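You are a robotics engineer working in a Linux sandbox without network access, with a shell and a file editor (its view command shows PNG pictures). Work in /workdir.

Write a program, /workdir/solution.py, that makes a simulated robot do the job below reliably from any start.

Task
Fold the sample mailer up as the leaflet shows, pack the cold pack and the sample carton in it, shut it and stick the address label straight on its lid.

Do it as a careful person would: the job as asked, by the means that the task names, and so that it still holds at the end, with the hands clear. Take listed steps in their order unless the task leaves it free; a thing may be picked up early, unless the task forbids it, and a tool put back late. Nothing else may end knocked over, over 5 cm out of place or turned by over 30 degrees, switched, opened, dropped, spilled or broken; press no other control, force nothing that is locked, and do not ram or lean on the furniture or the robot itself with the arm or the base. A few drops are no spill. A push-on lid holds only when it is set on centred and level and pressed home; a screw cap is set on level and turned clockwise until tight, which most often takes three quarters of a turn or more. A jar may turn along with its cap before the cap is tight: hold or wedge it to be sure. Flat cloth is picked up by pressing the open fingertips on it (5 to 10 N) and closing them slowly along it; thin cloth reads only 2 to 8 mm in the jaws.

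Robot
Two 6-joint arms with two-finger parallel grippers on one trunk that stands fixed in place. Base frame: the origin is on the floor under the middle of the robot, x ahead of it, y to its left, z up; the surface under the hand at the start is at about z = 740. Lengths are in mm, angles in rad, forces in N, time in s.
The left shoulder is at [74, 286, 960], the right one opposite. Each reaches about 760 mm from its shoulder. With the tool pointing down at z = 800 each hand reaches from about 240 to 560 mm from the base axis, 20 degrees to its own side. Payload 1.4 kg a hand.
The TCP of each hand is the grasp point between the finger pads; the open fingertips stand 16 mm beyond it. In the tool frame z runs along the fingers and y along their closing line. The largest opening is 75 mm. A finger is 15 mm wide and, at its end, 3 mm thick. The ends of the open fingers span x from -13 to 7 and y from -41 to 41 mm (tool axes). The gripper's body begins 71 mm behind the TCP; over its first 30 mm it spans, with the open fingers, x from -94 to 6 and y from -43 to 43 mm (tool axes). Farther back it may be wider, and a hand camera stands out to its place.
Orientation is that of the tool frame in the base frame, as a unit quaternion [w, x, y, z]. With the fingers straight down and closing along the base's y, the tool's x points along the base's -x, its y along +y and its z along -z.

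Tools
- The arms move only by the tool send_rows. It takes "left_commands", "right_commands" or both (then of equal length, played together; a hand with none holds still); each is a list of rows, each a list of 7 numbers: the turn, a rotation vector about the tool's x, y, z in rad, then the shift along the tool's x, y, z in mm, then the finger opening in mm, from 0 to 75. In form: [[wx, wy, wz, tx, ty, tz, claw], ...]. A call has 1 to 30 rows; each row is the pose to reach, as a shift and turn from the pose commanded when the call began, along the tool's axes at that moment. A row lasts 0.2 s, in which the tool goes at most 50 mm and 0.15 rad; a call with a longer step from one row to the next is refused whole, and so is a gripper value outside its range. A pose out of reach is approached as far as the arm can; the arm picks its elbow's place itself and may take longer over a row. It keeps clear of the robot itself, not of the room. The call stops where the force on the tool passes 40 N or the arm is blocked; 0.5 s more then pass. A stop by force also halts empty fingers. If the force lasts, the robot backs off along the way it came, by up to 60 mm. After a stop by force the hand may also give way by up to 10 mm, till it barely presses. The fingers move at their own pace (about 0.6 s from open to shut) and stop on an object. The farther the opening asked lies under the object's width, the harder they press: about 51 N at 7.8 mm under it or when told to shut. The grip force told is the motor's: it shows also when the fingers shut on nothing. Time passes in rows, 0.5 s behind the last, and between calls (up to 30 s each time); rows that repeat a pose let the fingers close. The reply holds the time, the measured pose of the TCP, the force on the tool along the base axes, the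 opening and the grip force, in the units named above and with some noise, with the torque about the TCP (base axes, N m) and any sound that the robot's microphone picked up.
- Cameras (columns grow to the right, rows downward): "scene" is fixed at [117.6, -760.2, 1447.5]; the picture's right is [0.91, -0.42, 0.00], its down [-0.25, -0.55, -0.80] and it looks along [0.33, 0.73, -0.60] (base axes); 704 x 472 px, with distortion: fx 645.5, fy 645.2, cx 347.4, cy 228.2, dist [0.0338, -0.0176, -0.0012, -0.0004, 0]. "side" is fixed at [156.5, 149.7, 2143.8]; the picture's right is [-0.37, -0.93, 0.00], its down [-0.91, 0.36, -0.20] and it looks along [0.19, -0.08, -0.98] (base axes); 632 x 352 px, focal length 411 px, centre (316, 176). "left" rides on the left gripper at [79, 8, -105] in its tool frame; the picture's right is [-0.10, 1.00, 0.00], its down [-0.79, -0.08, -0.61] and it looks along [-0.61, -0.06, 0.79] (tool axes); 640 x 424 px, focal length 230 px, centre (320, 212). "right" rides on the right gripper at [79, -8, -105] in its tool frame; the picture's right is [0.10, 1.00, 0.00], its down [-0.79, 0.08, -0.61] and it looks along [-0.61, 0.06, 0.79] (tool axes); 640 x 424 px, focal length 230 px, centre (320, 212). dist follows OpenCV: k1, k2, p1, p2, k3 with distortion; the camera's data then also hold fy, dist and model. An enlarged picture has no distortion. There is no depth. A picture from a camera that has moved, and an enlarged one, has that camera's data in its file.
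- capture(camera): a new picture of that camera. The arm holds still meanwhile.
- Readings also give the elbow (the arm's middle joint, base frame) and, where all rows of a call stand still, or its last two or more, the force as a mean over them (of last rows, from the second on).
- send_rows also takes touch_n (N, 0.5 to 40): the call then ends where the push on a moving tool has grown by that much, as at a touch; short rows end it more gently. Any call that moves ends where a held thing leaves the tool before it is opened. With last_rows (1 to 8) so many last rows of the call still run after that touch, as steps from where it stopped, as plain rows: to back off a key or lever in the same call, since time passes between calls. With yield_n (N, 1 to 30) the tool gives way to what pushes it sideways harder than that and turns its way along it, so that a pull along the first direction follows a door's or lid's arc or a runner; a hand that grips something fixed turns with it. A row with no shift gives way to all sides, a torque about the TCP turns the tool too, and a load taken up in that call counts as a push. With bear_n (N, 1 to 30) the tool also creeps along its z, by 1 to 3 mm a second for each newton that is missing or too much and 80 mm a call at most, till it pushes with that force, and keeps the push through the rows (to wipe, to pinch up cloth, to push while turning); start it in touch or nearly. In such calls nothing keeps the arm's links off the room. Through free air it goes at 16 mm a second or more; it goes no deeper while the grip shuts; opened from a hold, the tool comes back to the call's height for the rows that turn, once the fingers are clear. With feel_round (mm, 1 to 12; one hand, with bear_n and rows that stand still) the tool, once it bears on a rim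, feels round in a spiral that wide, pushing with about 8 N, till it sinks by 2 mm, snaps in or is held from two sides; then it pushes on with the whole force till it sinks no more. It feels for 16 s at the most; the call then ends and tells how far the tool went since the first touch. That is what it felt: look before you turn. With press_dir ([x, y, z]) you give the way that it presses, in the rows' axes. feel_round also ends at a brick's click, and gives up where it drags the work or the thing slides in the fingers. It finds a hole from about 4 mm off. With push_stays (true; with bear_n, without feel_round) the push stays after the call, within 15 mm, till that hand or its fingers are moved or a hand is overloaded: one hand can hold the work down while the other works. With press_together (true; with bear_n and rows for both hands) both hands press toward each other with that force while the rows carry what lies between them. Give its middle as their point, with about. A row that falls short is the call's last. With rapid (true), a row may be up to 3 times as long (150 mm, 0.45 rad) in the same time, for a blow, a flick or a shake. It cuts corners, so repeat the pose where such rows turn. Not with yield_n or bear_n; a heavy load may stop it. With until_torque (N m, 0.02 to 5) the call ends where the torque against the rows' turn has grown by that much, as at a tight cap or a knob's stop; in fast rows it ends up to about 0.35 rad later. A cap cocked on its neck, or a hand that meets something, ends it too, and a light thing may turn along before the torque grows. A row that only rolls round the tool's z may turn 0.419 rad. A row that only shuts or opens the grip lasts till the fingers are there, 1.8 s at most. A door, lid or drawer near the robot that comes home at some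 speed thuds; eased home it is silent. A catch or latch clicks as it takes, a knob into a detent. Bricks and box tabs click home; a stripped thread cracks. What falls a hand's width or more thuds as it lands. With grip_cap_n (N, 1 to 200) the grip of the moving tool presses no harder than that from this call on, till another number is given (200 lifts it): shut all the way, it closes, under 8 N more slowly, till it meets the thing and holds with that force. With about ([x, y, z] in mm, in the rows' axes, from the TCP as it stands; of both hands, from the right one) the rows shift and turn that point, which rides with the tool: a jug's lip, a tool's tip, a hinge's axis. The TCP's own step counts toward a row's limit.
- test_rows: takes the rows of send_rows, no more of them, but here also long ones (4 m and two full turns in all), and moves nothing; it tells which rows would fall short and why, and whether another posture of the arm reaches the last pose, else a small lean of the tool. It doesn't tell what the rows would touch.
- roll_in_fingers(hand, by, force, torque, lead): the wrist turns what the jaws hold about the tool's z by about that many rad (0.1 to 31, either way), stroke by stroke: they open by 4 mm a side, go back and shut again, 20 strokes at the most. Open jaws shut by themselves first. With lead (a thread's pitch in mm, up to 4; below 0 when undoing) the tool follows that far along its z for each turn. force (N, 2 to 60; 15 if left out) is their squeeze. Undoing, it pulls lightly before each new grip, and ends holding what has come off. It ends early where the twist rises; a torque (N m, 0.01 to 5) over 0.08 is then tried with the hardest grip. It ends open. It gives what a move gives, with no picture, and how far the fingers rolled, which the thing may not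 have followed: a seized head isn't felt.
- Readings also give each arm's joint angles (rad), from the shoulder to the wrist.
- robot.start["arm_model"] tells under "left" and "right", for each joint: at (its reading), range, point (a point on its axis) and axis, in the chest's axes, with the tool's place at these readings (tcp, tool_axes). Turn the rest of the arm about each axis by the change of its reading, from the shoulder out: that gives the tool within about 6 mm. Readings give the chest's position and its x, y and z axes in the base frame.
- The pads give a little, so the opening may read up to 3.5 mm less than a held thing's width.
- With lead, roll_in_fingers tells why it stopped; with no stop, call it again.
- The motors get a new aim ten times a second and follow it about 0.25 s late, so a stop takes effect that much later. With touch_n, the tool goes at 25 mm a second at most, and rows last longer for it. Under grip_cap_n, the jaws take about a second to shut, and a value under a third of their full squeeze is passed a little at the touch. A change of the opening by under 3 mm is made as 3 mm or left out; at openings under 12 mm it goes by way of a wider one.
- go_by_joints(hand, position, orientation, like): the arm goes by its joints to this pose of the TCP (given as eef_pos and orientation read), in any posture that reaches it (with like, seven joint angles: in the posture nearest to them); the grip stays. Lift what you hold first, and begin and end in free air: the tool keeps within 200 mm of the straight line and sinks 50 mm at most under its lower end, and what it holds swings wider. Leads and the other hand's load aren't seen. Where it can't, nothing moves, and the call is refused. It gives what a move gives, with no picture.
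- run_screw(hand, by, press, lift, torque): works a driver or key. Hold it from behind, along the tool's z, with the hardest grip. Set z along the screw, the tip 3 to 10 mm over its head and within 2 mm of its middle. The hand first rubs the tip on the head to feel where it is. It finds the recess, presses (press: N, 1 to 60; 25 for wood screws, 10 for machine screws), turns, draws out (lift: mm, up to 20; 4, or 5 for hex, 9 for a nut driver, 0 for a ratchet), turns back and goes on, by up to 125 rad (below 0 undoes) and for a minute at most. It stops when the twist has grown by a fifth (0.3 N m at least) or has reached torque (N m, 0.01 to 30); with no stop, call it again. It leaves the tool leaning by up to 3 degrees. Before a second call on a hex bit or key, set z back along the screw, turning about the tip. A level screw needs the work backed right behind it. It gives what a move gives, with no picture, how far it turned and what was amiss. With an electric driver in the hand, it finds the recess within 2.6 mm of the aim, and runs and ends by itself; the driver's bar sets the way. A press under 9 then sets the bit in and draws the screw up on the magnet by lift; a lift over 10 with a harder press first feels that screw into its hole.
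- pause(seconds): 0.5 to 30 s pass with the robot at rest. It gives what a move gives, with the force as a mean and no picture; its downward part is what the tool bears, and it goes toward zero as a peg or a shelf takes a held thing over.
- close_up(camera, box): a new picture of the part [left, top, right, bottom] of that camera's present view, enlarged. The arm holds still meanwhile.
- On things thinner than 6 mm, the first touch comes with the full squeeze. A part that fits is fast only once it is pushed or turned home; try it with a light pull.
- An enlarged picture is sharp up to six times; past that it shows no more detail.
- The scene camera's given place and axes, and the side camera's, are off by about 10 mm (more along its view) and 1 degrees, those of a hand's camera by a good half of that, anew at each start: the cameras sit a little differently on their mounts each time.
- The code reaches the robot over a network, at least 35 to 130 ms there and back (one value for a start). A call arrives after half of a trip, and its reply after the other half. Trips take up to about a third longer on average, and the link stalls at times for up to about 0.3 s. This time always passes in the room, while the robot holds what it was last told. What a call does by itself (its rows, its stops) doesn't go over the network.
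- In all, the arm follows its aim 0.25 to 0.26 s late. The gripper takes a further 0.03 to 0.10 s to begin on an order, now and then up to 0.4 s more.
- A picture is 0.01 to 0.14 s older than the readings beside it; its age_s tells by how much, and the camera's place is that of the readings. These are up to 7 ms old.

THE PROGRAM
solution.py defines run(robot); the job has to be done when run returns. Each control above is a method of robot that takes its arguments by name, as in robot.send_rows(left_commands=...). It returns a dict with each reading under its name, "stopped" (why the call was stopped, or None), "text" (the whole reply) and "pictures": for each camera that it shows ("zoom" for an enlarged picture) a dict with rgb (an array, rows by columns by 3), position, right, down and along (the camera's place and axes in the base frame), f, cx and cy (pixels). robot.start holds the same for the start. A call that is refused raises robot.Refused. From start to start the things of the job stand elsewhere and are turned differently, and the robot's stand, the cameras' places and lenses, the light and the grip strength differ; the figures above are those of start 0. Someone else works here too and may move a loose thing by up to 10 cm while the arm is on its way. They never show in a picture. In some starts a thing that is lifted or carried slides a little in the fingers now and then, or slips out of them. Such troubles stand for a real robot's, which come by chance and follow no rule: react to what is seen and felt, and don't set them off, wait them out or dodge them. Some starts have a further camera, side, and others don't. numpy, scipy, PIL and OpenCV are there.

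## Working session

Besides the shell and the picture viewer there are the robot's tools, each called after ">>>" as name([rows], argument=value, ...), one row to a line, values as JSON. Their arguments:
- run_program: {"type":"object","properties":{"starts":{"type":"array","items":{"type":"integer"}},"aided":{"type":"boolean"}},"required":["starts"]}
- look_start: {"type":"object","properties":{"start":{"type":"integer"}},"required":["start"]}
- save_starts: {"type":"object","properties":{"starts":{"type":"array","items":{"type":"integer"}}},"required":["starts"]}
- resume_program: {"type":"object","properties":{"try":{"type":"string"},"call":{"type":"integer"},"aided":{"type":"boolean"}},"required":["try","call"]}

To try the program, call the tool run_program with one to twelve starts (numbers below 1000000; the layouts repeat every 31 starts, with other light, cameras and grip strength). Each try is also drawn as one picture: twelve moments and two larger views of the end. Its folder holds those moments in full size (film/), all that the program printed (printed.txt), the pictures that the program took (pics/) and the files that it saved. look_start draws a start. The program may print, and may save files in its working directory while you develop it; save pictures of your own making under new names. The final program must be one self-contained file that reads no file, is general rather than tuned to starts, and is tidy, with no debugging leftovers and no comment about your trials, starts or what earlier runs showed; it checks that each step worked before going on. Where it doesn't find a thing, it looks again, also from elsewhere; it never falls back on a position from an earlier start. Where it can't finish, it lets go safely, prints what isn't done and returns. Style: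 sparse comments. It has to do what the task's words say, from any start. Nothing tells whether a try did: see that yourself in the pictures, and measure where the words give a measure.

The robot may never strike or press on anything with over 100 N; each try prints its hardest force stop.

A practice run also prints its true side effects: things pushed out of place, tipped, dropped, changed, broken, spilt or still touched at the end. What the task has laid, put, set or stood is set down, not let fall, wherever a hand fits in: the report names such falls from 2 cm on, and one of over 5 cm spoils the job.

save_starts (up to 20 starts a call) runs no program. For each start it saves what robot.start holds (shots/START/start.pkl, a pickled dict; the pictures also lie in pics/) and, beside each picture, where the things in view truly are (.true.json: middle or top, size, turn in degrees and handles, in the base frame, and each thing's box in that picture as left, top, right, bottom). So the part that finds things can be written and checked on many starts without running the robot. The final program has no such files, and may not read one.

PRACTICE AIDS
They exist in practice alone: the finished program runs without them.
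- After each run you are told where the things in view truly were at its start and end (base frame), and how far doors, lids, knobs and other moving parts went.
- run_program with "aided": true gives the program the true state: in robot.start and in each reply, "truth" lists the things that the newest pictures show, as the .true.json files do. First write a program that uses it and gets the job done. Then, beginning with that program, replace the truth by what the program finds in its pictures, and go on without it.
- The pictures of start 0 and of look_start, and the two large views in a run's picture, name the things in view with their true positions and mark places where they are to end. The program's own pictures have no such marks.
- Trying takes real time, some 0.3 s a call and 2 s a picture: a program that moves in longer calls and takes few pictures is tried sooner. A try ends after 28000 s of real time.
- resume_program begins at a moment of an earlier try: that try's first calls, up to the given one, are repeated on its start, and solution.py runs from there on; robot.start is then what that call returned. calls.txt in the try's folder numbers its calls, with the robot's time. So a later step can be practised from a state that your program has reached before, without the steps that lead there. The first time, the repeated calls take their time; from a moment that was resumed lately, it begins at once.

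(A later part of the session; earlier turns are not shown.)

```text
truly, parts that move: sample mailer right front ear turns from 90 (shut) to 0 (open) degrees: -0 at the start, -0 to 172 on the way, 89.5 at the end; sample mailer right outer wall turns from 90 (shut) to 0 (open) degrees: -0 at the start, -0 to 90.5 on the way, 89.6 at the end; sample mailer right wall top turns from 90 (shut) to 0 (open) degrees: 0 at the start, -0.3 to 99.4 on the way, 89.8 at the end; sample mailer right inner wall turns from 90 (shut) to 0 (open) degrees: 0 at the start, 0 to 109.5 on the way, 89.6 at the end; sample mailer front wall turns from 90 (shut) to 0 (open) degrees: 0 at the start, 0 to 91 on the way, 89.3 at the end; sample mailer left wall top turns from 90 (shut) to 0 (open) degrees: 0 at the start, 0 to 97.8 on the way, 89.7 at the end; sample mailer left outer wall turns from 90 (shut) to 0 (open) degrees: -0 at the start, -7.1 to 90.6 on the way, 89.6 at the end; sample mailer left inner wall turns from 90 (shut) to 0 (open) degrees: 0 at the start, 0 to 111.5 on the way, 89.7 at the end

start 132: the program ran to its end; ended at 1407 s after 724 calls; force stops 1, the hardest at 40 N; side effects: none; picture: runs/109_start132/film.png
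truly, at the start (base frame, mm): sample mailer middle [451.0, 19.0, 741.0], turned -155.0 degrees; cold pack middle [335.0, 244.0, 749.0], turned -38.0 degrees; sample mailer inside top [452.0, 16.0, 743.0], turned -155.0 degrees; sample carton middle [373.0, 404.0, 749.0], turned -22.0 degrees; address label middle [413.0, -388.0, 816.0], turned -55.0 degrees; sample mailer right inner wall middle [280.0, -62.0, 741.0], turned to 0.0 degrees (shut 90.0, open 0.0); sample mailer right wall top middle [311.0, -47.0, 741.0], turned to 0.0 degrees (shut 90.0, open 0.0); sample mailer right outer wall middle [342.0, -32.0, 741.0], turned to -0.0 degrees (shut 90.0, open 0.0); sample mailer front wall middle [412.0, 101.0, 741.0], turned to 0.0 degrees (shut 90.0, open 0.0); sample mailer right front ear middle [312.0, 52.0, 741.0], turned to -0.0 degrees (shut 90.0, open 0.0); sample mailer right back ear middle [388.0, -109.0, 741.0], turned to 0.0 degrees (shut 90.0, open 0.0); sample mailer left front ear middle [513.0, 147.0, 741.0], turned to -0.0 degrees (shut 90.0, open 0.0); sample mailer right lid wing middle [437.0, -187.0, 741.0], turned to 0.0 degrees (shut 90.0, open 0.0); sample mailer left outer wall middle [559.0, 71.0, 741.0], turned to -0.0 degrees (shut 90.0, open 0.0); sample mailer back wall middle [489.0, -63.0, 741.0], turned to -0.0 degrees (shut 90.0, open 0.0); sample mailer left wall top middle [591.0, 85.0, 741.0], turned to 0.0 degrees (shut 90.0, open 0.0)
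truly, at the end (base frame, mm): sample mailer middle [390.0, 99.0, 741.0], turned -77.0 degrees; cold pack middle [396.0, 61.0, 752.0], turned 11.0 degrees; sample mailer inside top [394.0, 100.0, 743.0], turned -77.0 degrees; sample carton middle [387.0, 126.0, 752.0], turned 12.0 degrees; address label middle [391.0, 80.0, 804.0], turned -79.0 degrees; label feeder middle [463.0, -353.0, 777.0], turned -55.0 degrees; sample mailer left wall top middle [371.0, 182.0, 805.0], turned to 89.1 degrees (shut 90.0, open 0.0); sample mailer left front ear middle [339.0, 175.0, 772.0], turned to 89.5 degrees (shut 90.0, open 0.0); sample mailer left outer wall middle [370.0, 186.0, 773.0], turned to 89.6 degrees (shut 90.0, open 0.0); sample mailer left inner wall middle [372.0, 179.0, 774.0], turned to 90.2 degrees (shut 90.0, open 0.0); sample mailer left back ear middle [403.0, 189.0, 771.0], turned to 89.5 degrees (shut 90.0, open 0.0); sample mailer left lid wing middle [375.0, 169.0, 779.0], turned to 103.1 degrees (shut 90.0, open 0.0); sample mailer lid middle [390.0, 99.0, 802.0], turned to 91.2 degrees (shut 90.0, open 0.0); sample mailer front wall middle [332.0, 86.0, 773.0], turned to 89.3 degrees (shut 90.0, open 0.0); sample mailer tuck flap middle [335.0, 87.0, 772.0], turned to 88.4 degrees (shut 90.0, open 0.0)
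truly, parts that move: sample mailer right inner wall turns from 90 (shut) to 0 (open) degrees: 0 at the start, 0 to 108.7 on the way, 90.6 at the end; sample mailer right wall top turns from 90 (shut) to 0 (open) degrees: 0 at the start, -0.3 to 99.6 on the way, 88.7 at the end; sample mailer right outer wall turns from 90 (shut) to 0 (open) degrees: -0 at the start, -0 to 90.4 on the way, 89.6 at the end; sample mailer front wall turns from 90 (shut) to 0 (open) degrees: 0 at the start, 0 to 90.5 on the way, 89.3 at the end; sample mailer right front ear turns from 90 (shut) to 0 (open) degrees: -0 at the start, -0 to 172 on the way, 89.5 at the end; sample mailer right back ear turns from 90 (shut) to 0 (open) degrees: 0 at the start, -28.9 to 172 on the way, 89.5 at the end; sample mailer left front ear turns from 90 (shut) to 0 (open) degrees: -0 at the start, -0 to 172 on the way, 89.5 at the end; sample mailer right lid wing turns from 90 (shut) to 0 (open) degrees: 0 at the start, 0 to 151.5 on the way, 89.1 at the end

start 133: the program ran to its end; ended at 1425 s after 721 calls; force stops 0; side effects: none; picture: runs/109_start133/film.png
truly, at the start (base frame, mm): sample mailer middle [426.0, 170.0, 741.0], turned 2.0 degrees; cold pack middle [593.0, 321.0, 749.0], turned 45.0 degrees; sample mailer inside top [426.0, 174.0, 743.0], turned 2.0 degrees; sample carton middle [473.0, 583.0, 749.0], turned 51.0 degrees; address label middle [582.0, -142.0, 816.0], turned -130.0 degrees; sample mailer left lid wing middle [318.0, 346.0, 741.0], turned to 0.0 degrees (shut 90.0, open 0.0); sample mailer left back ear middle [311.0, 254.0, 741.0], turned to 0.0 degrees (shut 90.0, open 0.0); sample mailer left front ear middle [319.0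, 76.0, 741.0], turned to -0.0 degrees (shut 90.0, open 0.0); sample mailer lid middle [419.0, 349.0, 741.0], turned to -0.0 degrees (shut 90.0, open 0.0); sample mailer back wall middle [422.0, 261.0, 741.0], turned to -0.0 degrees (shut 90.0, open 0.0); sample mailer left outer wall middle [306.0, 165.0, 741.0], turned to -0.0 degrees (shut 90.0, open 0.0); sample mailer left wall top middle [271.0, 164.0, 741.0], turned to -0.0 degrees (shut 90.0, open 0.0); sample mailer left inner wall middle [237.0, 162.0, 741.0], turned to -0.0 degrees (shut 90.0, open 0.0); sample mailer tuck flap middle [415.0, 434.0, 741.0], turned to -0.0 degrees (shut 90.0, open 0.0); sample mailer front wall middle [430.0, 80.0, 741.0], turned to 0.0 degrees (shut 90.0, open 0.0); sample mailer right lid wing middle [519.0, 354.0, 741.0], turned to 0.0 degrees (shut 90.0, open 0.0)
truly, at the end (base frame, mm): sample mailer middle [413.0, 64.0, 741.0], turned -90.0 degrees; cold pack middle [411.0, 26.0, 752.0], turned -1.0 degrees; sample mailer inside top [417.0, 64.0, 743.0], turned -90.0 degrees; sample carton middle [410.0, 93.0, 752.0], turned -1.0 degrees; address label middle [415.0, 42.0, 804.0], turned -88.0 degrees; sample mailer left wall top middle [413.0, 149.0, 805.0], turned to 89.7 degrees (shut 90.0, open 0.0); sample mailer left front ear middle [381.0, 149.0, 772.0], turned to 89.5 degrees (shut 90.0, open 0.0); sample mailer left outer wall middle [413.0, 152.0, 773.0], turned to 89.6 degrees (shut 90.0, open 0.0); sample mailer left inner wall middle [413.0, 145.0, 774.0], turned to 89.6 degrees (shut 90.0, open 0.0); sample mailer left lid wing middle [414.0, 136.0, 779.0], turned to 103.1 degrees (shut 90.0, open 0.0); sample mailer left back ear middle [446.0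, 149.0, 771.0], turned to 89.5 degrees (shut 90.0, open 0.0)
truly, parts that move: sample mailer left lid wing turns from 90 (shut) to 0 (open) degrees: 0 at the start, 0 to 172 on the way, 103.1 at the end; sample mailer left back ear turns from 90 (shut) to 0 (open) degrees: 0 at the start, -33.4 to 172 on the way, 89.5 at the end; sample mailer left front ear turns from 90 (shut) to 0 (open) degrees: -0 at the start, -0 to 172 on the way, 89.5 at the end; sample mailer lid turns from 90 (shut) to 0 (open) degrees: -0 at the start, -4.3 to 91.5 on the way, 91.5 at the end; sample mailer back wall turns from 90 (shut) to 0 (open) degrees: -0 at the start, -0.1 to 149.6 on the way, 90.8 at the end; sample mailer left outer wall turns from 90 (shut) to 0 (open) degrees: -0 at the start, -5.9 to 90.6 on the way, 89.6 at the end; sample mailer left wall top turns from 90 (shut) to 0 (open) degrees: -0 at the start, -0 to 98.7 on the way, 89.7 at the end; sample mailer left inner wall turns from 90 (shut) to 0 (open) degrees: -0 at the start, -0 to 108.4 on the way, 89.6 at the end

start 135: the program ran to its end; ended at 1474 s after 773 calls; force stops 2, the hardest at 44 N; side effects: none; picture: runs/109_start135/film.png
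truly, at the start (base frame, mm): sample mailer middle [424.0, 235.0, 741.0], turned 174.0 degrees; cold pack middle [436.0, 531.0, 749.0], turned 106.0 degrees; sample mailer inside top [423.0, 231.0, 743.0], turned 174.0 degrees; sample carton middle [310.0, 416.0, 749.0], turned 20.0 degrees; address label middle [531.0, -207.0, 816.0], turned -60.0 degrees; sample mailer right lid wing middle [306.0, 66.0, 741.0], turned to 0.0 degrees (shut 90.0, open 0.0); sample mailer right back ear middle [304.0, 157.0, 741.0], turned to 0.0 degrees (shut 90.0, open 0.0); sample mailer right front ear middle [322.0, 335.0, 741.0], turned to -0.0 degrees (shut 90.0, open 0.0); sample mailer lid middle [406.0, 56.0, 741.0], turned to -0.0 degrees (shut 90.0, open 0.0); sample mailer tuck flap middle [398.0, -28.0, 741.0], turned to -0.0 degrees (shut 90.0, open 0.0); sample mailer back wall middle [415.0, 145.0, 741.0], turned to -0.0 degrees (shut 90.0, open 0.0); sample mailer right outer wall middle [304.0, 247.0, 741.0], turned to -0.0 degrees (shut 90.0, open 0.0); sample mailer right wall top middle [270.0, 250.0, 741.0], turned to -0.0 degrees (shut 90.0, open 0.0); sample mailer front wall middle [433.0, 325.0, 741.0], turned to 0.0 degrees (shut 90.0, open 0.0); sample mailer right inner wall middle [236.0, 253.0, 741.0], turned to -0.0 degrees (shut 90.0, open 0.0); sample mailer left lid wing middle [506.0, 46.0, 741.0], turned to 0.0 degrees (shut 90.0, open 0.0)
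truly, at the end (base frame, mm): sample mailer middle [377.0, 102.0, 741.0], turned -87.0 degrees; cold pack middle [382.0, 65.0, 752.0], turned 3.0 degrees; sample mailer inside top [381.0, 102.0, 743.0], turned -87.0 degrees; sample carton middle [376.0, 134.0, 752.0], turned 2.0 degrees; address label middle [379.0, 89.0, 804.0], turned -87.0 degrees; sample mailer left wall top middle [373.0, 187.0, 805.0], turned to 89.9 degrees (shut 90.0, open 0.0); sample mailer left front ear middle [340.0, 185.0, 772.0], turned to 89.5 degrees (shut 90.0, open 0.0); sample mailer left outer wall middle [373.0, 190.0, 773.0], turned to 89.6 degrees (shut 90.0, open 0.0); sample mailer left inner wall middle [373.0, 183.0, 774.0], turned to 89.4 degrees (shut 90.0, open 0.0); sample mailer left lid wing middle [375.0, 174.0, 779.0], turned to 103.1 degrees (shut 90.0, open 0.0); sample mailer left back ear middle [405.0, 189.0, 771.0], turned to 89.5 degrees (shut 90.0, open 0.0); sample mailer front wall middle [318.0, 99.0, 773.0], turned to 89.4 degrees (shut 90.0, open 0.0); sample mailer tuck flap middle [321.0, 99.0, 772.0], turned to 88.1 degrees (shut 90.0, open 0.0); sample mailer lid middle [378.0, 102.0, 802.0], turned to 91.5 degrees (shut 90.0, open 0.0)
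truly, parts that move: sample mailer right lid wing turns from 90 (shut) to 0 (open) degrees: 0 at the start, 0 to 150.3 on the way, 89 at the end; sample mailer right back ear turns from 90 (shut) to 0 (open) degrees: 0 at the start, -31.8 to 172 on the way, 89.5 at the end; sample mailer right front ear turns from 90 (shut) to 0 (open) degrees: -0 at the start, -0 to 172 on the way, 89.5 at the end; sample mailer lid turns from 90 (shut) to 0 (open) degrees: -0 at the start, -4.8 to 91.5 on the way, 91.5 at the end; sample mailer tuck flap turns from 90 (shut) to 0 (open) degrees: -0 at the start, -0.1 to 135.5 on the way, 88.1 at the end; sample mailer back wall turns from 90 (shut) to 0 (open) degrees: -0 at the start, -1.7 to 149 on the way, 90.8 at the end; sample mailer right outer wall turns from 90 (shut) to 0 (open) degrees: -0 at the start, -0 to 90.5 on the way, 89.6 at the end; sample mailer right wall top turns from 90 (shut) to 0 (open) degrees: -0 at the start, -0.3 to 99.4 on the way, 91.7 at the end

start 110: the program ran to its end; ended at 1363 s after 720 calls; force stops 0; side effects: none; picture: runs/109_start110/film.png
truly, at the start (base frame, mm): sample mailer middle [529.0, -86.0, 741.0], turned 124.0 degrees; cold pack middle [520.0, 342.0, 749.0], turned 24.0 degrees; sample mailer inside top [526.0, -88.0, 743.0], turned 124.0 degrees; sample carton middle [360.0, 310.0, 749.0], turned 62.0 degrees; address label middle [546.0, -391.0, 816.0], turned -74.0 degrees; sample mailer right inner wall middle [424.0, 71.0, 741.0], turned to 0.0 degrees (shut 90.0, open 0.0); sample mailer right wall top middle [443.0, 43.0, 741.0], turned to 0.0 degrees (shut 90.0, open 0.0); sample mailer right lid wing middle [324.0, -102.0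, 741.0], turned to 0.0 degrees (shut 90.0, open 0.0); sample mailer tuck flap middle [309.0, -233.0, 741.0], turned to -0.0 degrees (shut 90.0, open 0.0); sample mailer lid middle [380.0, -185.0, 741.0], turned to -0.0 degrees (shut 90.0, open 0.0); sample mailer right outer wall middle [463.0, 14.0, 741.0], turned to -0.0 degrees (shut 90.0, open 0.0); sample mailer right back ear middle [393.0, -43.0, 741.0], turned to 0.0 degrees (shut 90.0, open 0.0); sample mailer back wall middle [454.0, -136.0, 741.0], turned to -0.0 degrees (shut 90.0, open 0.0); sample mailer right front ear middle [542.0, 56.0, 741.0], turned to -0.0 degrees (shut 90.0, open 0.0); sample mailer left lid wing middle [435.0, -269.0, 741.0], turned to 0.0 degrees (shut 90.0, open 0.0); sample mailer left back ear middle [517.0, -228.0, 741.0], turned to 0.0 degrees (shut 90.0, open 0.0)
truly, at the end (base frame, mm): sample mailer middle [382.0, 65.0, 741.0], turned -77.0 degrees; cold pack middle [394.0, 32.0, 752.0], turned 12.0 degrees; sample mailer inside top [386.0, 66.0, 743.0], turned -77.0 degrees; sample carton middle [374.0, 96.0, 752.0], turned 13.0 degrees; address label middle [386.0, 47.0, 804.0], turned -78.0 degrees; sample mailer left wall top middle [363.0, 149.0, 805.0], turned to 88.9 degrees (shut 90.0, open 0.0); sample mailer left front ear middle [331.0, 141.0, 772.0], turned to 89.5 degrees (shut 90.0, open 0.0); sample mailer left outer wall middle [362.0, 152.0, 773.0], turned to 89.6 degrees (shut 90.0, open 0.0); sample mailer left inner wall middle [364.0, 145.0, 774.0], turned to 90.5 degrees (shut 90.0, open 0.0); sample mailer left back ear middle [394.0, 156.0, 771.0], turned to 89.5 degrees (shut 90.0, open 0.0); sample mailer left lid wing middle [367.0,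 135.0, 779.0], turned to 103.2 degrees (shut 90.0, open 0.0); label feeder middle [597.0, -375.0, 777.0], turned -76.0 degrees
truly, parts that move: sample mailer right inner wall turns from 90 (shut) to 0 (open) degrees: 0 at the start, 0 to 108.6 on the way, 90.2 at the end; sample mailer right wall top turns from 90 (shut) to 0 (open) degrees: 0 at the start, -0.3 to 99.3 on the way, 89.2 at the end; sample mailer right lid wing turns from 90 (shut) to 0 (open) degrees: 0 at the start, 0 to 153.2 on the way, 89.1 at the end; sample mailer tuck flap turns from 90 (shut) to 0 (open) degrees: -0 at the start, -0 to 133.2 on the way, 88.4 at the end; sample mailer lid turns from 90 (shut) to 0 (open) degrees: -0 at the start, -3.1 to 91.5 on the way, 91.2 at the end; sample mailer right outer wall turns from 90 (shut) to 0 (open) degrees: -0 at the start, -0 to 90.5 on the way, 89.6 at the end; sample mailer right back ear turns from 90 (shut) to 0 (open) degrees: 0 at the start, -41.9 to 172 on the way, 89.5 at the end; sample mailer back wall turns from 90 (shut) to 0 (open) degrees: -0 at the start, -6.4 to 151.4 on the way, 91.1 at the end

start 144: the program ran to its end; ended at 1384 s after 721 calls; force stops 1, the hardest at 40 N; side effects: none; picture: runs/109_start144/film.png
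truly, at the start (base frame, mm): sample mailer middle [343.0, 57.0, 741.0], turned -73.0 degrees; cold pack middle [351.0, 457.0, 749.0], turned -21.0 degrees; sample mailer inside top [347.0, 58.0, 743.0], turned -73.0 degrees; sample carton middle [505.0, 362.0, 749.0], turned -180.0 degrees; address label middle [302.0, -342.0, 816.0], turned -54.0 degrees; sample mailer right front ear middle [291.0, -76.0, 741.0], turned to -0.0 degrees (shut 90.0, open 0.0); sample mailer left wall top middle [297.0, 205.0, 741.0], turned to 0.0 degrees (shut 90.0, open 0.0); sample mailer left inner wall middle [287.0, 237.0, 741.0], turned to 0.0 degrees (shut 90.0, open 0.0); sample mailer left outer wall middle [308.0, 171.0, 741.0], turned to -0.0 degrees (shut 90.0, open 0.0); sample mailer front wall middle [257.0, 30.0, 741.0], turned to 0.0 degrees (shut 90.0, open 0.0); sample mailer left back ear middle [395.0, 189.0, 741.0], turned to 0.0 degrees (shut 90.0, open 0.0); sample mailer right outer wall middle [379.0, -58.0, 741.0], turned to -0.0 degrees (shut 90.0, open 0.0); sample mailer right wall top middle [389.0, -91.0, 741.0], turned to 0.0 degrees (shut 90.0, open 0.0); sample mailer left front ear middle [225.0, 136.0, 741.0], turned to -0.0 degrees (shut 90.0, open 0.0); sample mailer right inner wall middle [399.0, -124.0, 741.0], turned to 0.0 degrees (shut 90.0, open 0.0); sample mailer left lid wing middle [485.0, 206.0, 741.0], turned to 0.0 degrees (shut 90.0, open 0.0)
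truly, at the end (base frame, mm): sample mailer middle [382.0, 111.0, 741.0], turned -79.0 degrees; cold pack middle [395.0, 73.0, 752.0], turned 11.0 degrees; sample mailer inside top [386.0, 112.0, 743.0], turned -79.0 degrees; sample carton middle [379.0, 141.0, 752.0], turned -169.0 degrees; address label middle [387.0, 90.0, 804.0], turned -77.0 degrees; label feeder middle [351.0, -309.0, 777.0], turned -53.0 degrees; sample mailer left wall top middle [365.0, 195.0, 805.0], turned to 89.1 degrees (shut 90.0, open 0.0); sample mailer left front ear middle [332.0, 188.0, 772.0], turned to 89.5 degrees (shut 90.0, open 0.0); sample mailer left outer wall middle [364.0, 198.0, 773.0], turned to 89.6 degrees (shut 90.0, open 0.0); sample mailer left inner wall middle [366.0, 191.0, 774.0], turned to 90.2 degrees (shut 90.0, open 0.0); sample mailer left lid wing middle [368.0, 181.0, 779.0], turned to 103.2 degrees (shut 90.0, open 0.0); sample mailer left back ear middle [396.0, 201.0, 771.0], turned to 89.5 degrees (shut 90.0, open 0.0); sample mailer lid middle [382.0, 111.0, 802.0], turned to 91.2 degrees (shut 90.0, open 0.0); sample mailer front wall middle [323.0, 99.0, 773.0], turned to 89.3 degrees (shut 90.0, open 0.0); sample mailer tuck flap middle [326.0, 100.0, 772.0], turned to 88.4 degrees (shut 90.0, open 0.0); sample mailer back wall middle [439.0, 123.0, 773.0], turned to 91.1 degrees (shut 90.0, open 0.0)
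truly, parts that move: sample mailer right front ear turns from 90 (shut) to 0 (open) degrees: -0 at the start, -0 to 172 on the way, 89.5 at the end; sample mailer left wall top turns from 90 (shut) to 0 (open) degrees: 0 at the start, 0 to 90.3 on the way, 89.1 at the end; sample mailer left inner wall turns from 90 (shut) to 0 (open) degrees: 0 at the start, 0 to 111.5 on the way, 90.2 at the end; sample mailer left outer wall turns from 90 (shut) to 0 (open) degrees: -0 at the start, -6.5 to 90.6 on the way, 89.6 at the end; sample mailer front wall turns from 90 (shut) to 0 (open) degrees: 0 at the start, 0 to 90.1 on the way, 89.3 at the end; sample mailer left back ear turns from 90 (shut) to 0 (open) degrees: 0 at the start, -31 to 172 on the way, 89.5 at the end; sample mailer right outer wall turns from 90 (shut) to 0 (open) degrees: -0 at the start, -0 to 90.4 on the way, 89.6 at the end; sample mailer right wall top turns from 90 (shut) to 0 (open) degrees: 0 at the start, -0.3 to 99.4 on the way, 89.1 at the end

start 94: the program ran to its end; ended at 1308 s after 697 calls; force stops 0; side effects: none; picture: runs/109_start94/film.png
truly, at the start (base frame, mm): sample mailer middle [504.0, 105.0, 741.0], turned -164.0 degrees; cold pack middle [574.0, 336.0, 749.0], turned -133.0 degrees; sample mailer inside top [505.0, 102.0, 743.0], turned -164.0 degrees; sample carton middle [437.0, 335.0, 749.0], turned -13.0 degrees; address label middle [543.0, -312.0, 816.0], turned -119.0 degrees; sample mailer right inner wall middle [322.0, 54.0, 741.0], turned to 0.0 degrees (shut 90.0, open 0.0); sample mailer right wall top middle [355.0, 64.0, 741.0], turned to 0.0 degrees (shut 90.0, open 0.0); sample mailer right back ear middle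 [421.0, -10.0, 741.0], turned to 0.0 degrees (shut 90.0, open 0.0); sample mailer right outer wall middle [388.0, 73.0, 741.0], turned to -0.0 degrees (shut 90.0, open 0.0); sample mailer right lid wing middle [456.0, -95.0, 741.0], turned to 0.0 degrees (shut 90.0, open 0.0); sample mailer right front ear middle [373.0, 161.0, 741.0], turned to -0.0 degrees (shut 90.0, open 0.0); sample mailer back wall middle [528.0, 18.0, 741.0], turned to -0.0 degrees (shut 90.0, open 0.0); sample mailer lid middle [552.0, -67.0, 741.0], turned to -0.0 degrees (shut 90.0, open 0.0); sample mailer front wall middle [479.0, 192.0, 741.0], turned to 0.0 degrees (shut 90.0, open 0.0); sample mailer tuck flap middle [575.0, -149.0, 741.0], turned to -0.0 degrees (shut 90.0, open 0.0)
truly, at the end (base frame, mm): sample mailer middle [388.0, 87.0, 741.0], turned -75.0 degrees; cold pack middle [396.0, 52.0, 752.0], turned -167.0 degrees; sample mailer inside top [392.0, 88.0, 743.0], turned -75.0 degrees; sample carton middle [384.0, 119.0, 752.0], turned 14.0 degrees; address label middle [397.0, 71.0, 804.0], turned -75.0 degrees; sample mailer left wall top middle [366.0, 169.0, 805.0], turned to 89.2 degrees (shut 90.0, open 0.0); sample mailer left front ear middle [334.0, 160.0, 772.0], turned to 89.5 degrees (shut 90.0, open 0.0); sample mailer left outer wall middle [365.0, 172.0, 773.0], turned to 89.6 degrees (shut 90.0, open 0.0); sample mailer left inner wall middle [367.0, 165.0, 774.0], turned to 90.1 degrees (shut 90.0, open 0.0); sample mailer left back ear middle [397.0, 177.0, 771.0], turned to 89.5 degrees (shut 90.0, open 0.0); sample mailer left lid wing middle [370.0, 156.0, 779.0], turned to 103.2 degrees (shut 90.0, open 0.0); label feeder middle [597.0, -341.0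, 777.0], turned -119.0 degrees; sample mailer lid middle [388.0, 87.0, 802.0], turned to 91.2 degrees (shut 90.0, open 0.0)
truly, parts that move: sample mailer right inner wall turns from 90 (shut) to 0 (open) degrees: 0 at the start, 0 to 111.1 on the way, 90.2 at the end; sample mailer right wall top turns from 90 (shut) to 0 (open) degrees: 0 at the start, -0.3 to 99.4 on the way, 89.2 at the end; sample mailer right back ear turns from 90 (shut) to 0 (open) degrees: 0 at the start, -41.2 to 172 on the way, 89.5 at the end; sample mailer right outer wall turns from 90 (shut) to 0 (open) degrees: -0 at the start, -0 to 90.4 on the way, 89.6 at the end; sample mailer right lid wing turns from 90 (shut) to 0 (open) degrees: 0 at the start, -1.2 to 152.8 on the way, 89.1 at the end; sample mailer right front ear turns from 90 (shut) to 0 (open) degrees: -0 at the start, -0 to 172 on the way, 89.5 at the end; sample mailer back wall turns from 90 (shut) to 0 (open) degrees: -0 at the start, -4.3 to 151.2 on the way, 91.1 at the end; sample mailer lid turns from 90 (shut) to 0 (open) degrees: -0 at the start, -1 to 91.3 on the way, 91.2 at the end

start 96: the program ran to its end; ended at 1416 s after 745 calls; force stops 0; side effects: none; picture: runs/109_start96/film.png
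truly, at the start (base frame, mm): sample mailer middle [540.0, -55.0, 741.0], turned 63.0 degrees; cold pack middle [505.0, 376.0, 749.0], turned 177.0 degrees; sample mailer inside top [537.0, -53.0, 743.0], turned 63.0 degrees; sample carton middle [487.0, 210.0, 749.0], turned 154.0 degrees; address label middle [432.0, -361.0, 816.0], turned -118.0 degrees; sample mailer left back ear middle [411.0, -115.0, 741.0], turned to 0.0 degrees (shut 90.0, open 0.0); sample mailer left lid wing middle [334.0, -64.0, 741.0], turned to 0.0 degrees (shut 90.0, open 0.0); sample mailer left inner wall middle [456.0, -224.0, 741.0], turned to 0.0 degrees (shut 90.0, open 0.0); sample mailer left wall top middle [471.0, -194.0, 741.0], turned to 0.0 degrees (shut 90.0, open 0.0); sample mailer left outer wall middle [487.0, -162.0, 741.0], turned to -0.0 degrees (shut 90.0, open 0.0); sample mailer back wall middle [459.0, -15.0, 741.0], turned to -0.0 degrees (shut 90.0, open 0.0); sample mailer lid middle [380.0, 25.0, 741.0], turned to -0.0 degrees (shut 90.0, open 0.0); sample mailer left front ear middle [570.0, -194.0, 741.0], turned to -0.0 degrees (shut 90.0, open 0.0); label feeder middle [485.0, -390.0, 777.0], turned -118.0 degrees; sample mailer tuck flap middle [304.0, 63.0, 741.0], turned to -0.0 degrees (shut 90.0, open 0.0); sample mailer front wall middle [621.0, -95.0, 741.0], turned to 0.0 degrees (shut 90.0, open 0.0)
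truly, at the end (base frame, mm): sample mailer middle [399.0, 94.0, 741.0], turned -75.0 degrees; cold pack middle [410.0, 58.0, 752.0], turned -165.0 degrees; sample mailer inside top [403.0, 96.0, 743.0], turned -75.0 degrees; sample carton middle [400.0, 125.0, 752.0], turned -165.0 degrees; address label middle [407.0, 77.0, 804.0], turned -75.0 degrees; label feeder middle [485.0, -390.0, 777.0], turned -118.0 degrees; sample mailer left wall top middle [377.0, 177.0, 805.0], turned to 88.8 degrees (shut 90.0, open 0.0); sample mailer left front ear middle [345.0, 168.0, 772.0], turned to 89.5 degrees (shut 90.0, open 0.0); sample mailer left outer wall middle [376.0, 180.0, 773.0], turned to 89.6 degrees (shut 90.0, open 0.0); sample mailer left inner wall middle [378.0, 173.0, 774.0], turned to 90.5 degrees (shut 90.0, open 0.0); sample mailer left back ear middle [408.0, 185.0, 771.0], turned to 89.5 degrees (shut 90.0, open 0.0); sample mailer left lid wing middle [381.0, 164.0, 779.0], turned to 103.1 degrees (shut 90.0, open 0.0); sample mailer lid middle [400.0, 95.0, 802.0], turned to 91.2 degrees (shut 90.0, open 0.0); sample mailer front wall middle [342.0, 79.0, 773.0], turned to 89.3 degrees (shut 90.0, open 0.0); sample mailer tuck flap middle [345.0, 80.0, 772.0], turned to 88.4 degrees (shut 90.0, open 0.0)
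truly, parts that move: sample mailer left back ear turns from 90 (shut) to 0 (open) degrees: 0 at the start, -38.2 to 172 on the way, 89.5 at the end; sample mailer left lid wing turns from 90 (shut) to 0 (open) degrees: 0 at the start, 0 to 172 on the way, 103.1 at the end; sample mailer left inner wall turns from 90 (shut) to 0 (open) degrees: 0 at the start, 0 to 111.5 on the way, 90.5 at the end; sample mailer left wall top turns from 90 (shut) to 0 (open) degrees: 0 at the start, 0 to 97.6 on the way, 88.8 at the end; sample mailer left outer wall turns from 90 (shut) to 0 (open) degrees: -0 at the start, -6.1 to 90.6 on the way, 89.6 at the end; sample mailer back wall turns from 90 (shut) to 0 (open) degrees: -0 at the start, -4.2 to 151 on the way, 91.1 at the end; sample mailer lid turns from 90 (shut) to 0 (open) degrees: -0 at the start, -1 to 91.2 on the way, 91.2 at the end; sample mailer left front ear turns from 90 (shut) to 0 (open) degrees: -0 at the start, -0 to 172 on the way, 89.5 at the end

start 98: the program ran to its end; ended at 1375 s after 738 calls; force stops 0; side effects: none; picture: runs/109_start98/film.png
truly, at the start (base frame, mm): sample mailer middle [387.0, 43.0, 741.0], turned -11.0 degrees; cold pack middle [607.0, 480.0, 749.0], turned 46.0 degrees; sample mailer inside top [388.0, 47.0, 743.0], turned -11.0 degrees; sample carton middle [481.0, 431.0, 749.0], turned 103.0 degrees; address label middle [537.0, -176.0, 816.0], turned -89.0 degrees; sample mailer left front ear middle [262.0, -24.0, 741.0], turned to -0.0 degrees (shut 90.0, open 0.0); sample mailer front wall middle [371.0, -45.0, 741.0], turned to 0.0 degrees (shut 90.0, open 0.0); sample mailer left outer wall middle [270.0, 66.0, 741.0], turned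 to -0.0 degrees (shut 90.0, open 0.0); sample mailer left wall top middle [235.0, 72.0, 741.0], turned to -0.0 degrees (shut 90.0, open 0.0); sample mailer left inner wall middle [202.0, 79.0, 741.0], turned to -0.0 degrees (shut 90.0, open 0.0); sample mailer left back ear middle [295.0, 152.0, 741.0], turned to 0.0 degrees (shut 90.0, open 0.0); sample mailer right front ear middle [480.0, -65.0, 741.0], turned to -0.0 degrees (shut 90.0, open 0.0); sample mailer back wall middle [404.0, 132.0, 741.0], turned to -0.0 degrees (shut 90.0, open 0.0); sample mailer right outer wall middle [505.0, 21.0, 741.0], turned to -0.0 degrees (shut 90.0, open 0.0); sample mailer right wall top middle [540.0, 14.0, 741.0], turned to 0.0 degrees (shut 90.0, open 0.0); sample mailer left lid wing middle [323.0, 239.0, 741.0], turned to 0.0 degrees (shut 90.0, open 0.0)
truly, at the end (base frame, mm): sample mailer middle [373.0, 110.0, 741.0], turned -85.0 degrees; cold pack middle [371.0, 74.0, 752.0], turned 3.0 degrees; sample mailer inside top [377.0, 110.0, 743.0], turned -85.0 degrees; sample carton middle [371.0, 142.0, 752.0], turned 3.0 degrees; address label middle [537.0, -176.0, 816.0], turned -89.0 degrees; sample mailer left wall top middle [366.0, 195.0, 805.0], turned to 89.5 degrees (shut 90.0, open 0.0); sample mailer left front ear middle [333.0, 192.0, 772.0], turned to 89.5 degrees (shut 90.0, open 0.0); sample mailer left outer wall middle [366.0, 198.0, 773.0], turned to 89.6 degrees (shut 90.0, open 0.0); sample mailer left inner wall middle [366.0, 191.0, 774.0], turned to 89.8 degrees (shut 90.0, open 0.0); sample mailer left lid wing middle [367.0, 182.0, 789.0], turned to 103.2 degrees (shut 90.0, open 0.0); sample mailer left back ear middle [399.0, 198.0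, 772.0], turned to 89.5 degrees (shut 90.0, open 0.0); sample mailer tuck flap middle [318.0, 106.0, 790.0], turned to 94.8 degrees (shut 90.0, open 0.0); sample mailer lid middle [376.0, 110.0, 811.0], turned to 83.8 degrees (shut 90.0, open 0.0); sample mailer front wall middle [314.0, 105.0, 773.0], turned to 89.8 degrees (shut 90.0, open 0.0); sample mailer back wall middle [432.0, 115.0, 773.0], turned to 89.4 degrees (shut 90.0, open 0.0)
truly, parts that move: sample mailer left front ear turns from 90 (shut) to 0 (open) degrees: -0 at the start, -0 to 172 on the way, 89.5 at the end; sample mailer front wall turns from 90 (shut) to 0 (open) degrees: 0 at the start, 0 to 91.4 on the way, 89.8 at the end; sample mailer left outer wall turns from 90 (shut) to 0 (open) degrees: -0 at the start, -5.5 to 90.7 on the way, 89.6 at the end; sample mailer left wall top turns from 90 (shut) to 0 (open) degrees: -0 at the start, -0 to 96.2 on the way, 89.5 at the end; sample mailer left inner wall turns from 90 (shut) to 0 (open) degrees: -0 at the start, -0 to 111.3 on the way, 89.8 at the end; sample mailer left back ear turns from 90 (shut) to 0 (open) degrees: 0 at the start, -31.2 to 172 on the way, 89.5 at the end; sample mailer right front ear turns from 90 (shut) to 0 (open) degrees: -0 at the start, -0 to 172 on the way, 89.6 at the end; sample mailer back wall turns from 90 (shut) to 0 (open) degrees: -0 at the start, -0.2 to 149.2 on the way, 89.4 at the end
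Stopped: the lid does not shut. Not done: shutting the lid; sticking the label on.

start 99: the program ran to its end; ended at 1260 s after 642 calls; force stops 0; side effects: none; picture: runs/109_start99/film.png
truly, at the start (base frame, mm): sample mailer middle [407.0, -3.0, 741.0], turned -98.0 degrees; cold pack middle [558.0, 307.0, 749.0], turned -143.0 degrees; sample mailer inside top [411.0, -4.0, 743.0], turned -98.0 degrees; sample carton middle [386.0, 350.0, 749.0], turned 45.0 degrees; address label middle [641.0, -278.0, 816.0], turned -96.0 degrees; sample mailer right front ear middle [303.0, -101.0, 741.0], turned to -0.0 degrees (shut 90.0, open 0.0); sample mailer left front ear middle [334.0, 120.0, 741.0], turned to -0.0 degrees (shut 90.0, open 0.0); sample mailer right outer wall middle [390.0, -122.0, 741.0], turned to -0.0 degrees (shut 90.0, open 0.0); sample mailer left inner wall middle [433.0, 184.0, 741.0], turned to 0.0 degrees (shut 90.0, open 0.0); sample mailer left wall top middle [428.0, 150.0, 741.0], turned to 0.0 degrees (shut 90.0, open 0.0); sample mailer right wall top middle [385.0, -156.0, 741.0], turned to 0.0 degrees (shut 90.0, open 0.0); sample mailer left outer wall middle [424.0, 116.0, 741.0], turned to -0.0 degrees (shut 90.0, open 0.0); sample mailer right inner wall middle [380.0, -190.0, 741.0], turned to 0.0 degrees (shut 90.0, open 0.0); sample mailer front wall middle [317.0, 10.0, 741.0], turned to 0.0 degrees (shut 90.0, open 0.0); sample mailer right back ear middle [479.0, -126.0, 741.0], turned to 0.0 degrees (shut 90.0, open 0.0); sample mailer left back ear middle [511.0, 94.0, 741.0], turned to 0.0 degrees (shut 90.0, open 0.0)
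truly, at the end (base frame, mm): sample mailer middle [395.0, 70.0, 741.0], turned -78.0 degrees; cold pack middle [406.0, 33.0, 752.0], turned -168.0 degrees; sample mailer inside top [399.0, 70.0, 743.0], turned -78.0 degrees; sample carton middle [398.0, 97.0, 752.0], turned 12.0 degrees; address label middle [401.0, 51.0, 804.0], turned -80.0 degrees; sample mailer left wall top middle [378.0, 153.0, 805.0], turned to 88.9 degrees (shut 90.0, open 0.0); sample mailer left front ear middle [346.0, 146.0, 772.0], turned to 89.5 degrees (shut 90.0, open 0.0); sample mailer left outer wall middle [377.0, 156.0, 773.0], turned to 89.6 degrees (shut 90.0, open 0.0); sample mailer left inner wall middle [379.0, 149.0, 774.0], turned to 90.5 degrees (shut 90.0, open 0.0); sample mailer left back ear middle [409.0, 159.0, 771.0], turned to 89.5 degrees (shut 90.0, open 0.0); sample mailer left lid wing middle [381.0, 140.0, 779.0], turned to 103.2 degrees (shut 90.0, open 0.0)
truly, parts that move: sample mailer right front ear turns from 90 (shut) to 0 (open) degrees: -0 at the start, -0 to 172 on the way, 89.5 at the end; sample mailer left front ear turns from 90 (shut) to 0 (open) degrees: -0 at the start, -0 to 171.9 on the way, 89.5 at the end; sample mailer right outer wall turns from 90 (shut) to 0 (open) degrees: -0 at the start, -0 to 90.5 on the way, 89.6 at the end; sample mailer left inner wall turns from 90 (shut) to 0 (open) degrees: 0 at the start, 0 to 112.5 on the way, 90.5 at the end; sample mailer left wall top turns from 90 (shut) to 0 (open) degrees: 0 at the start, 0 to 91.3 on the way, 88.9 at the end; sample mailer right wall top turns from 90 (shut) to 0 (open) degrees: 0 at the start, -0.3 to 99.5 on the way, 90 at the end; sample mailer left outer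 wall turns from 90 (shut) to 0 (open) degrees: -0 at the start, -7.6 to 90.6 on the way, 89.6 at the end; sample mailer right inner wall turns from 90 (shut) to 0 (open) degrees: 0 at the start, 0 to 108.5 on the way, 89.3 at the end
```

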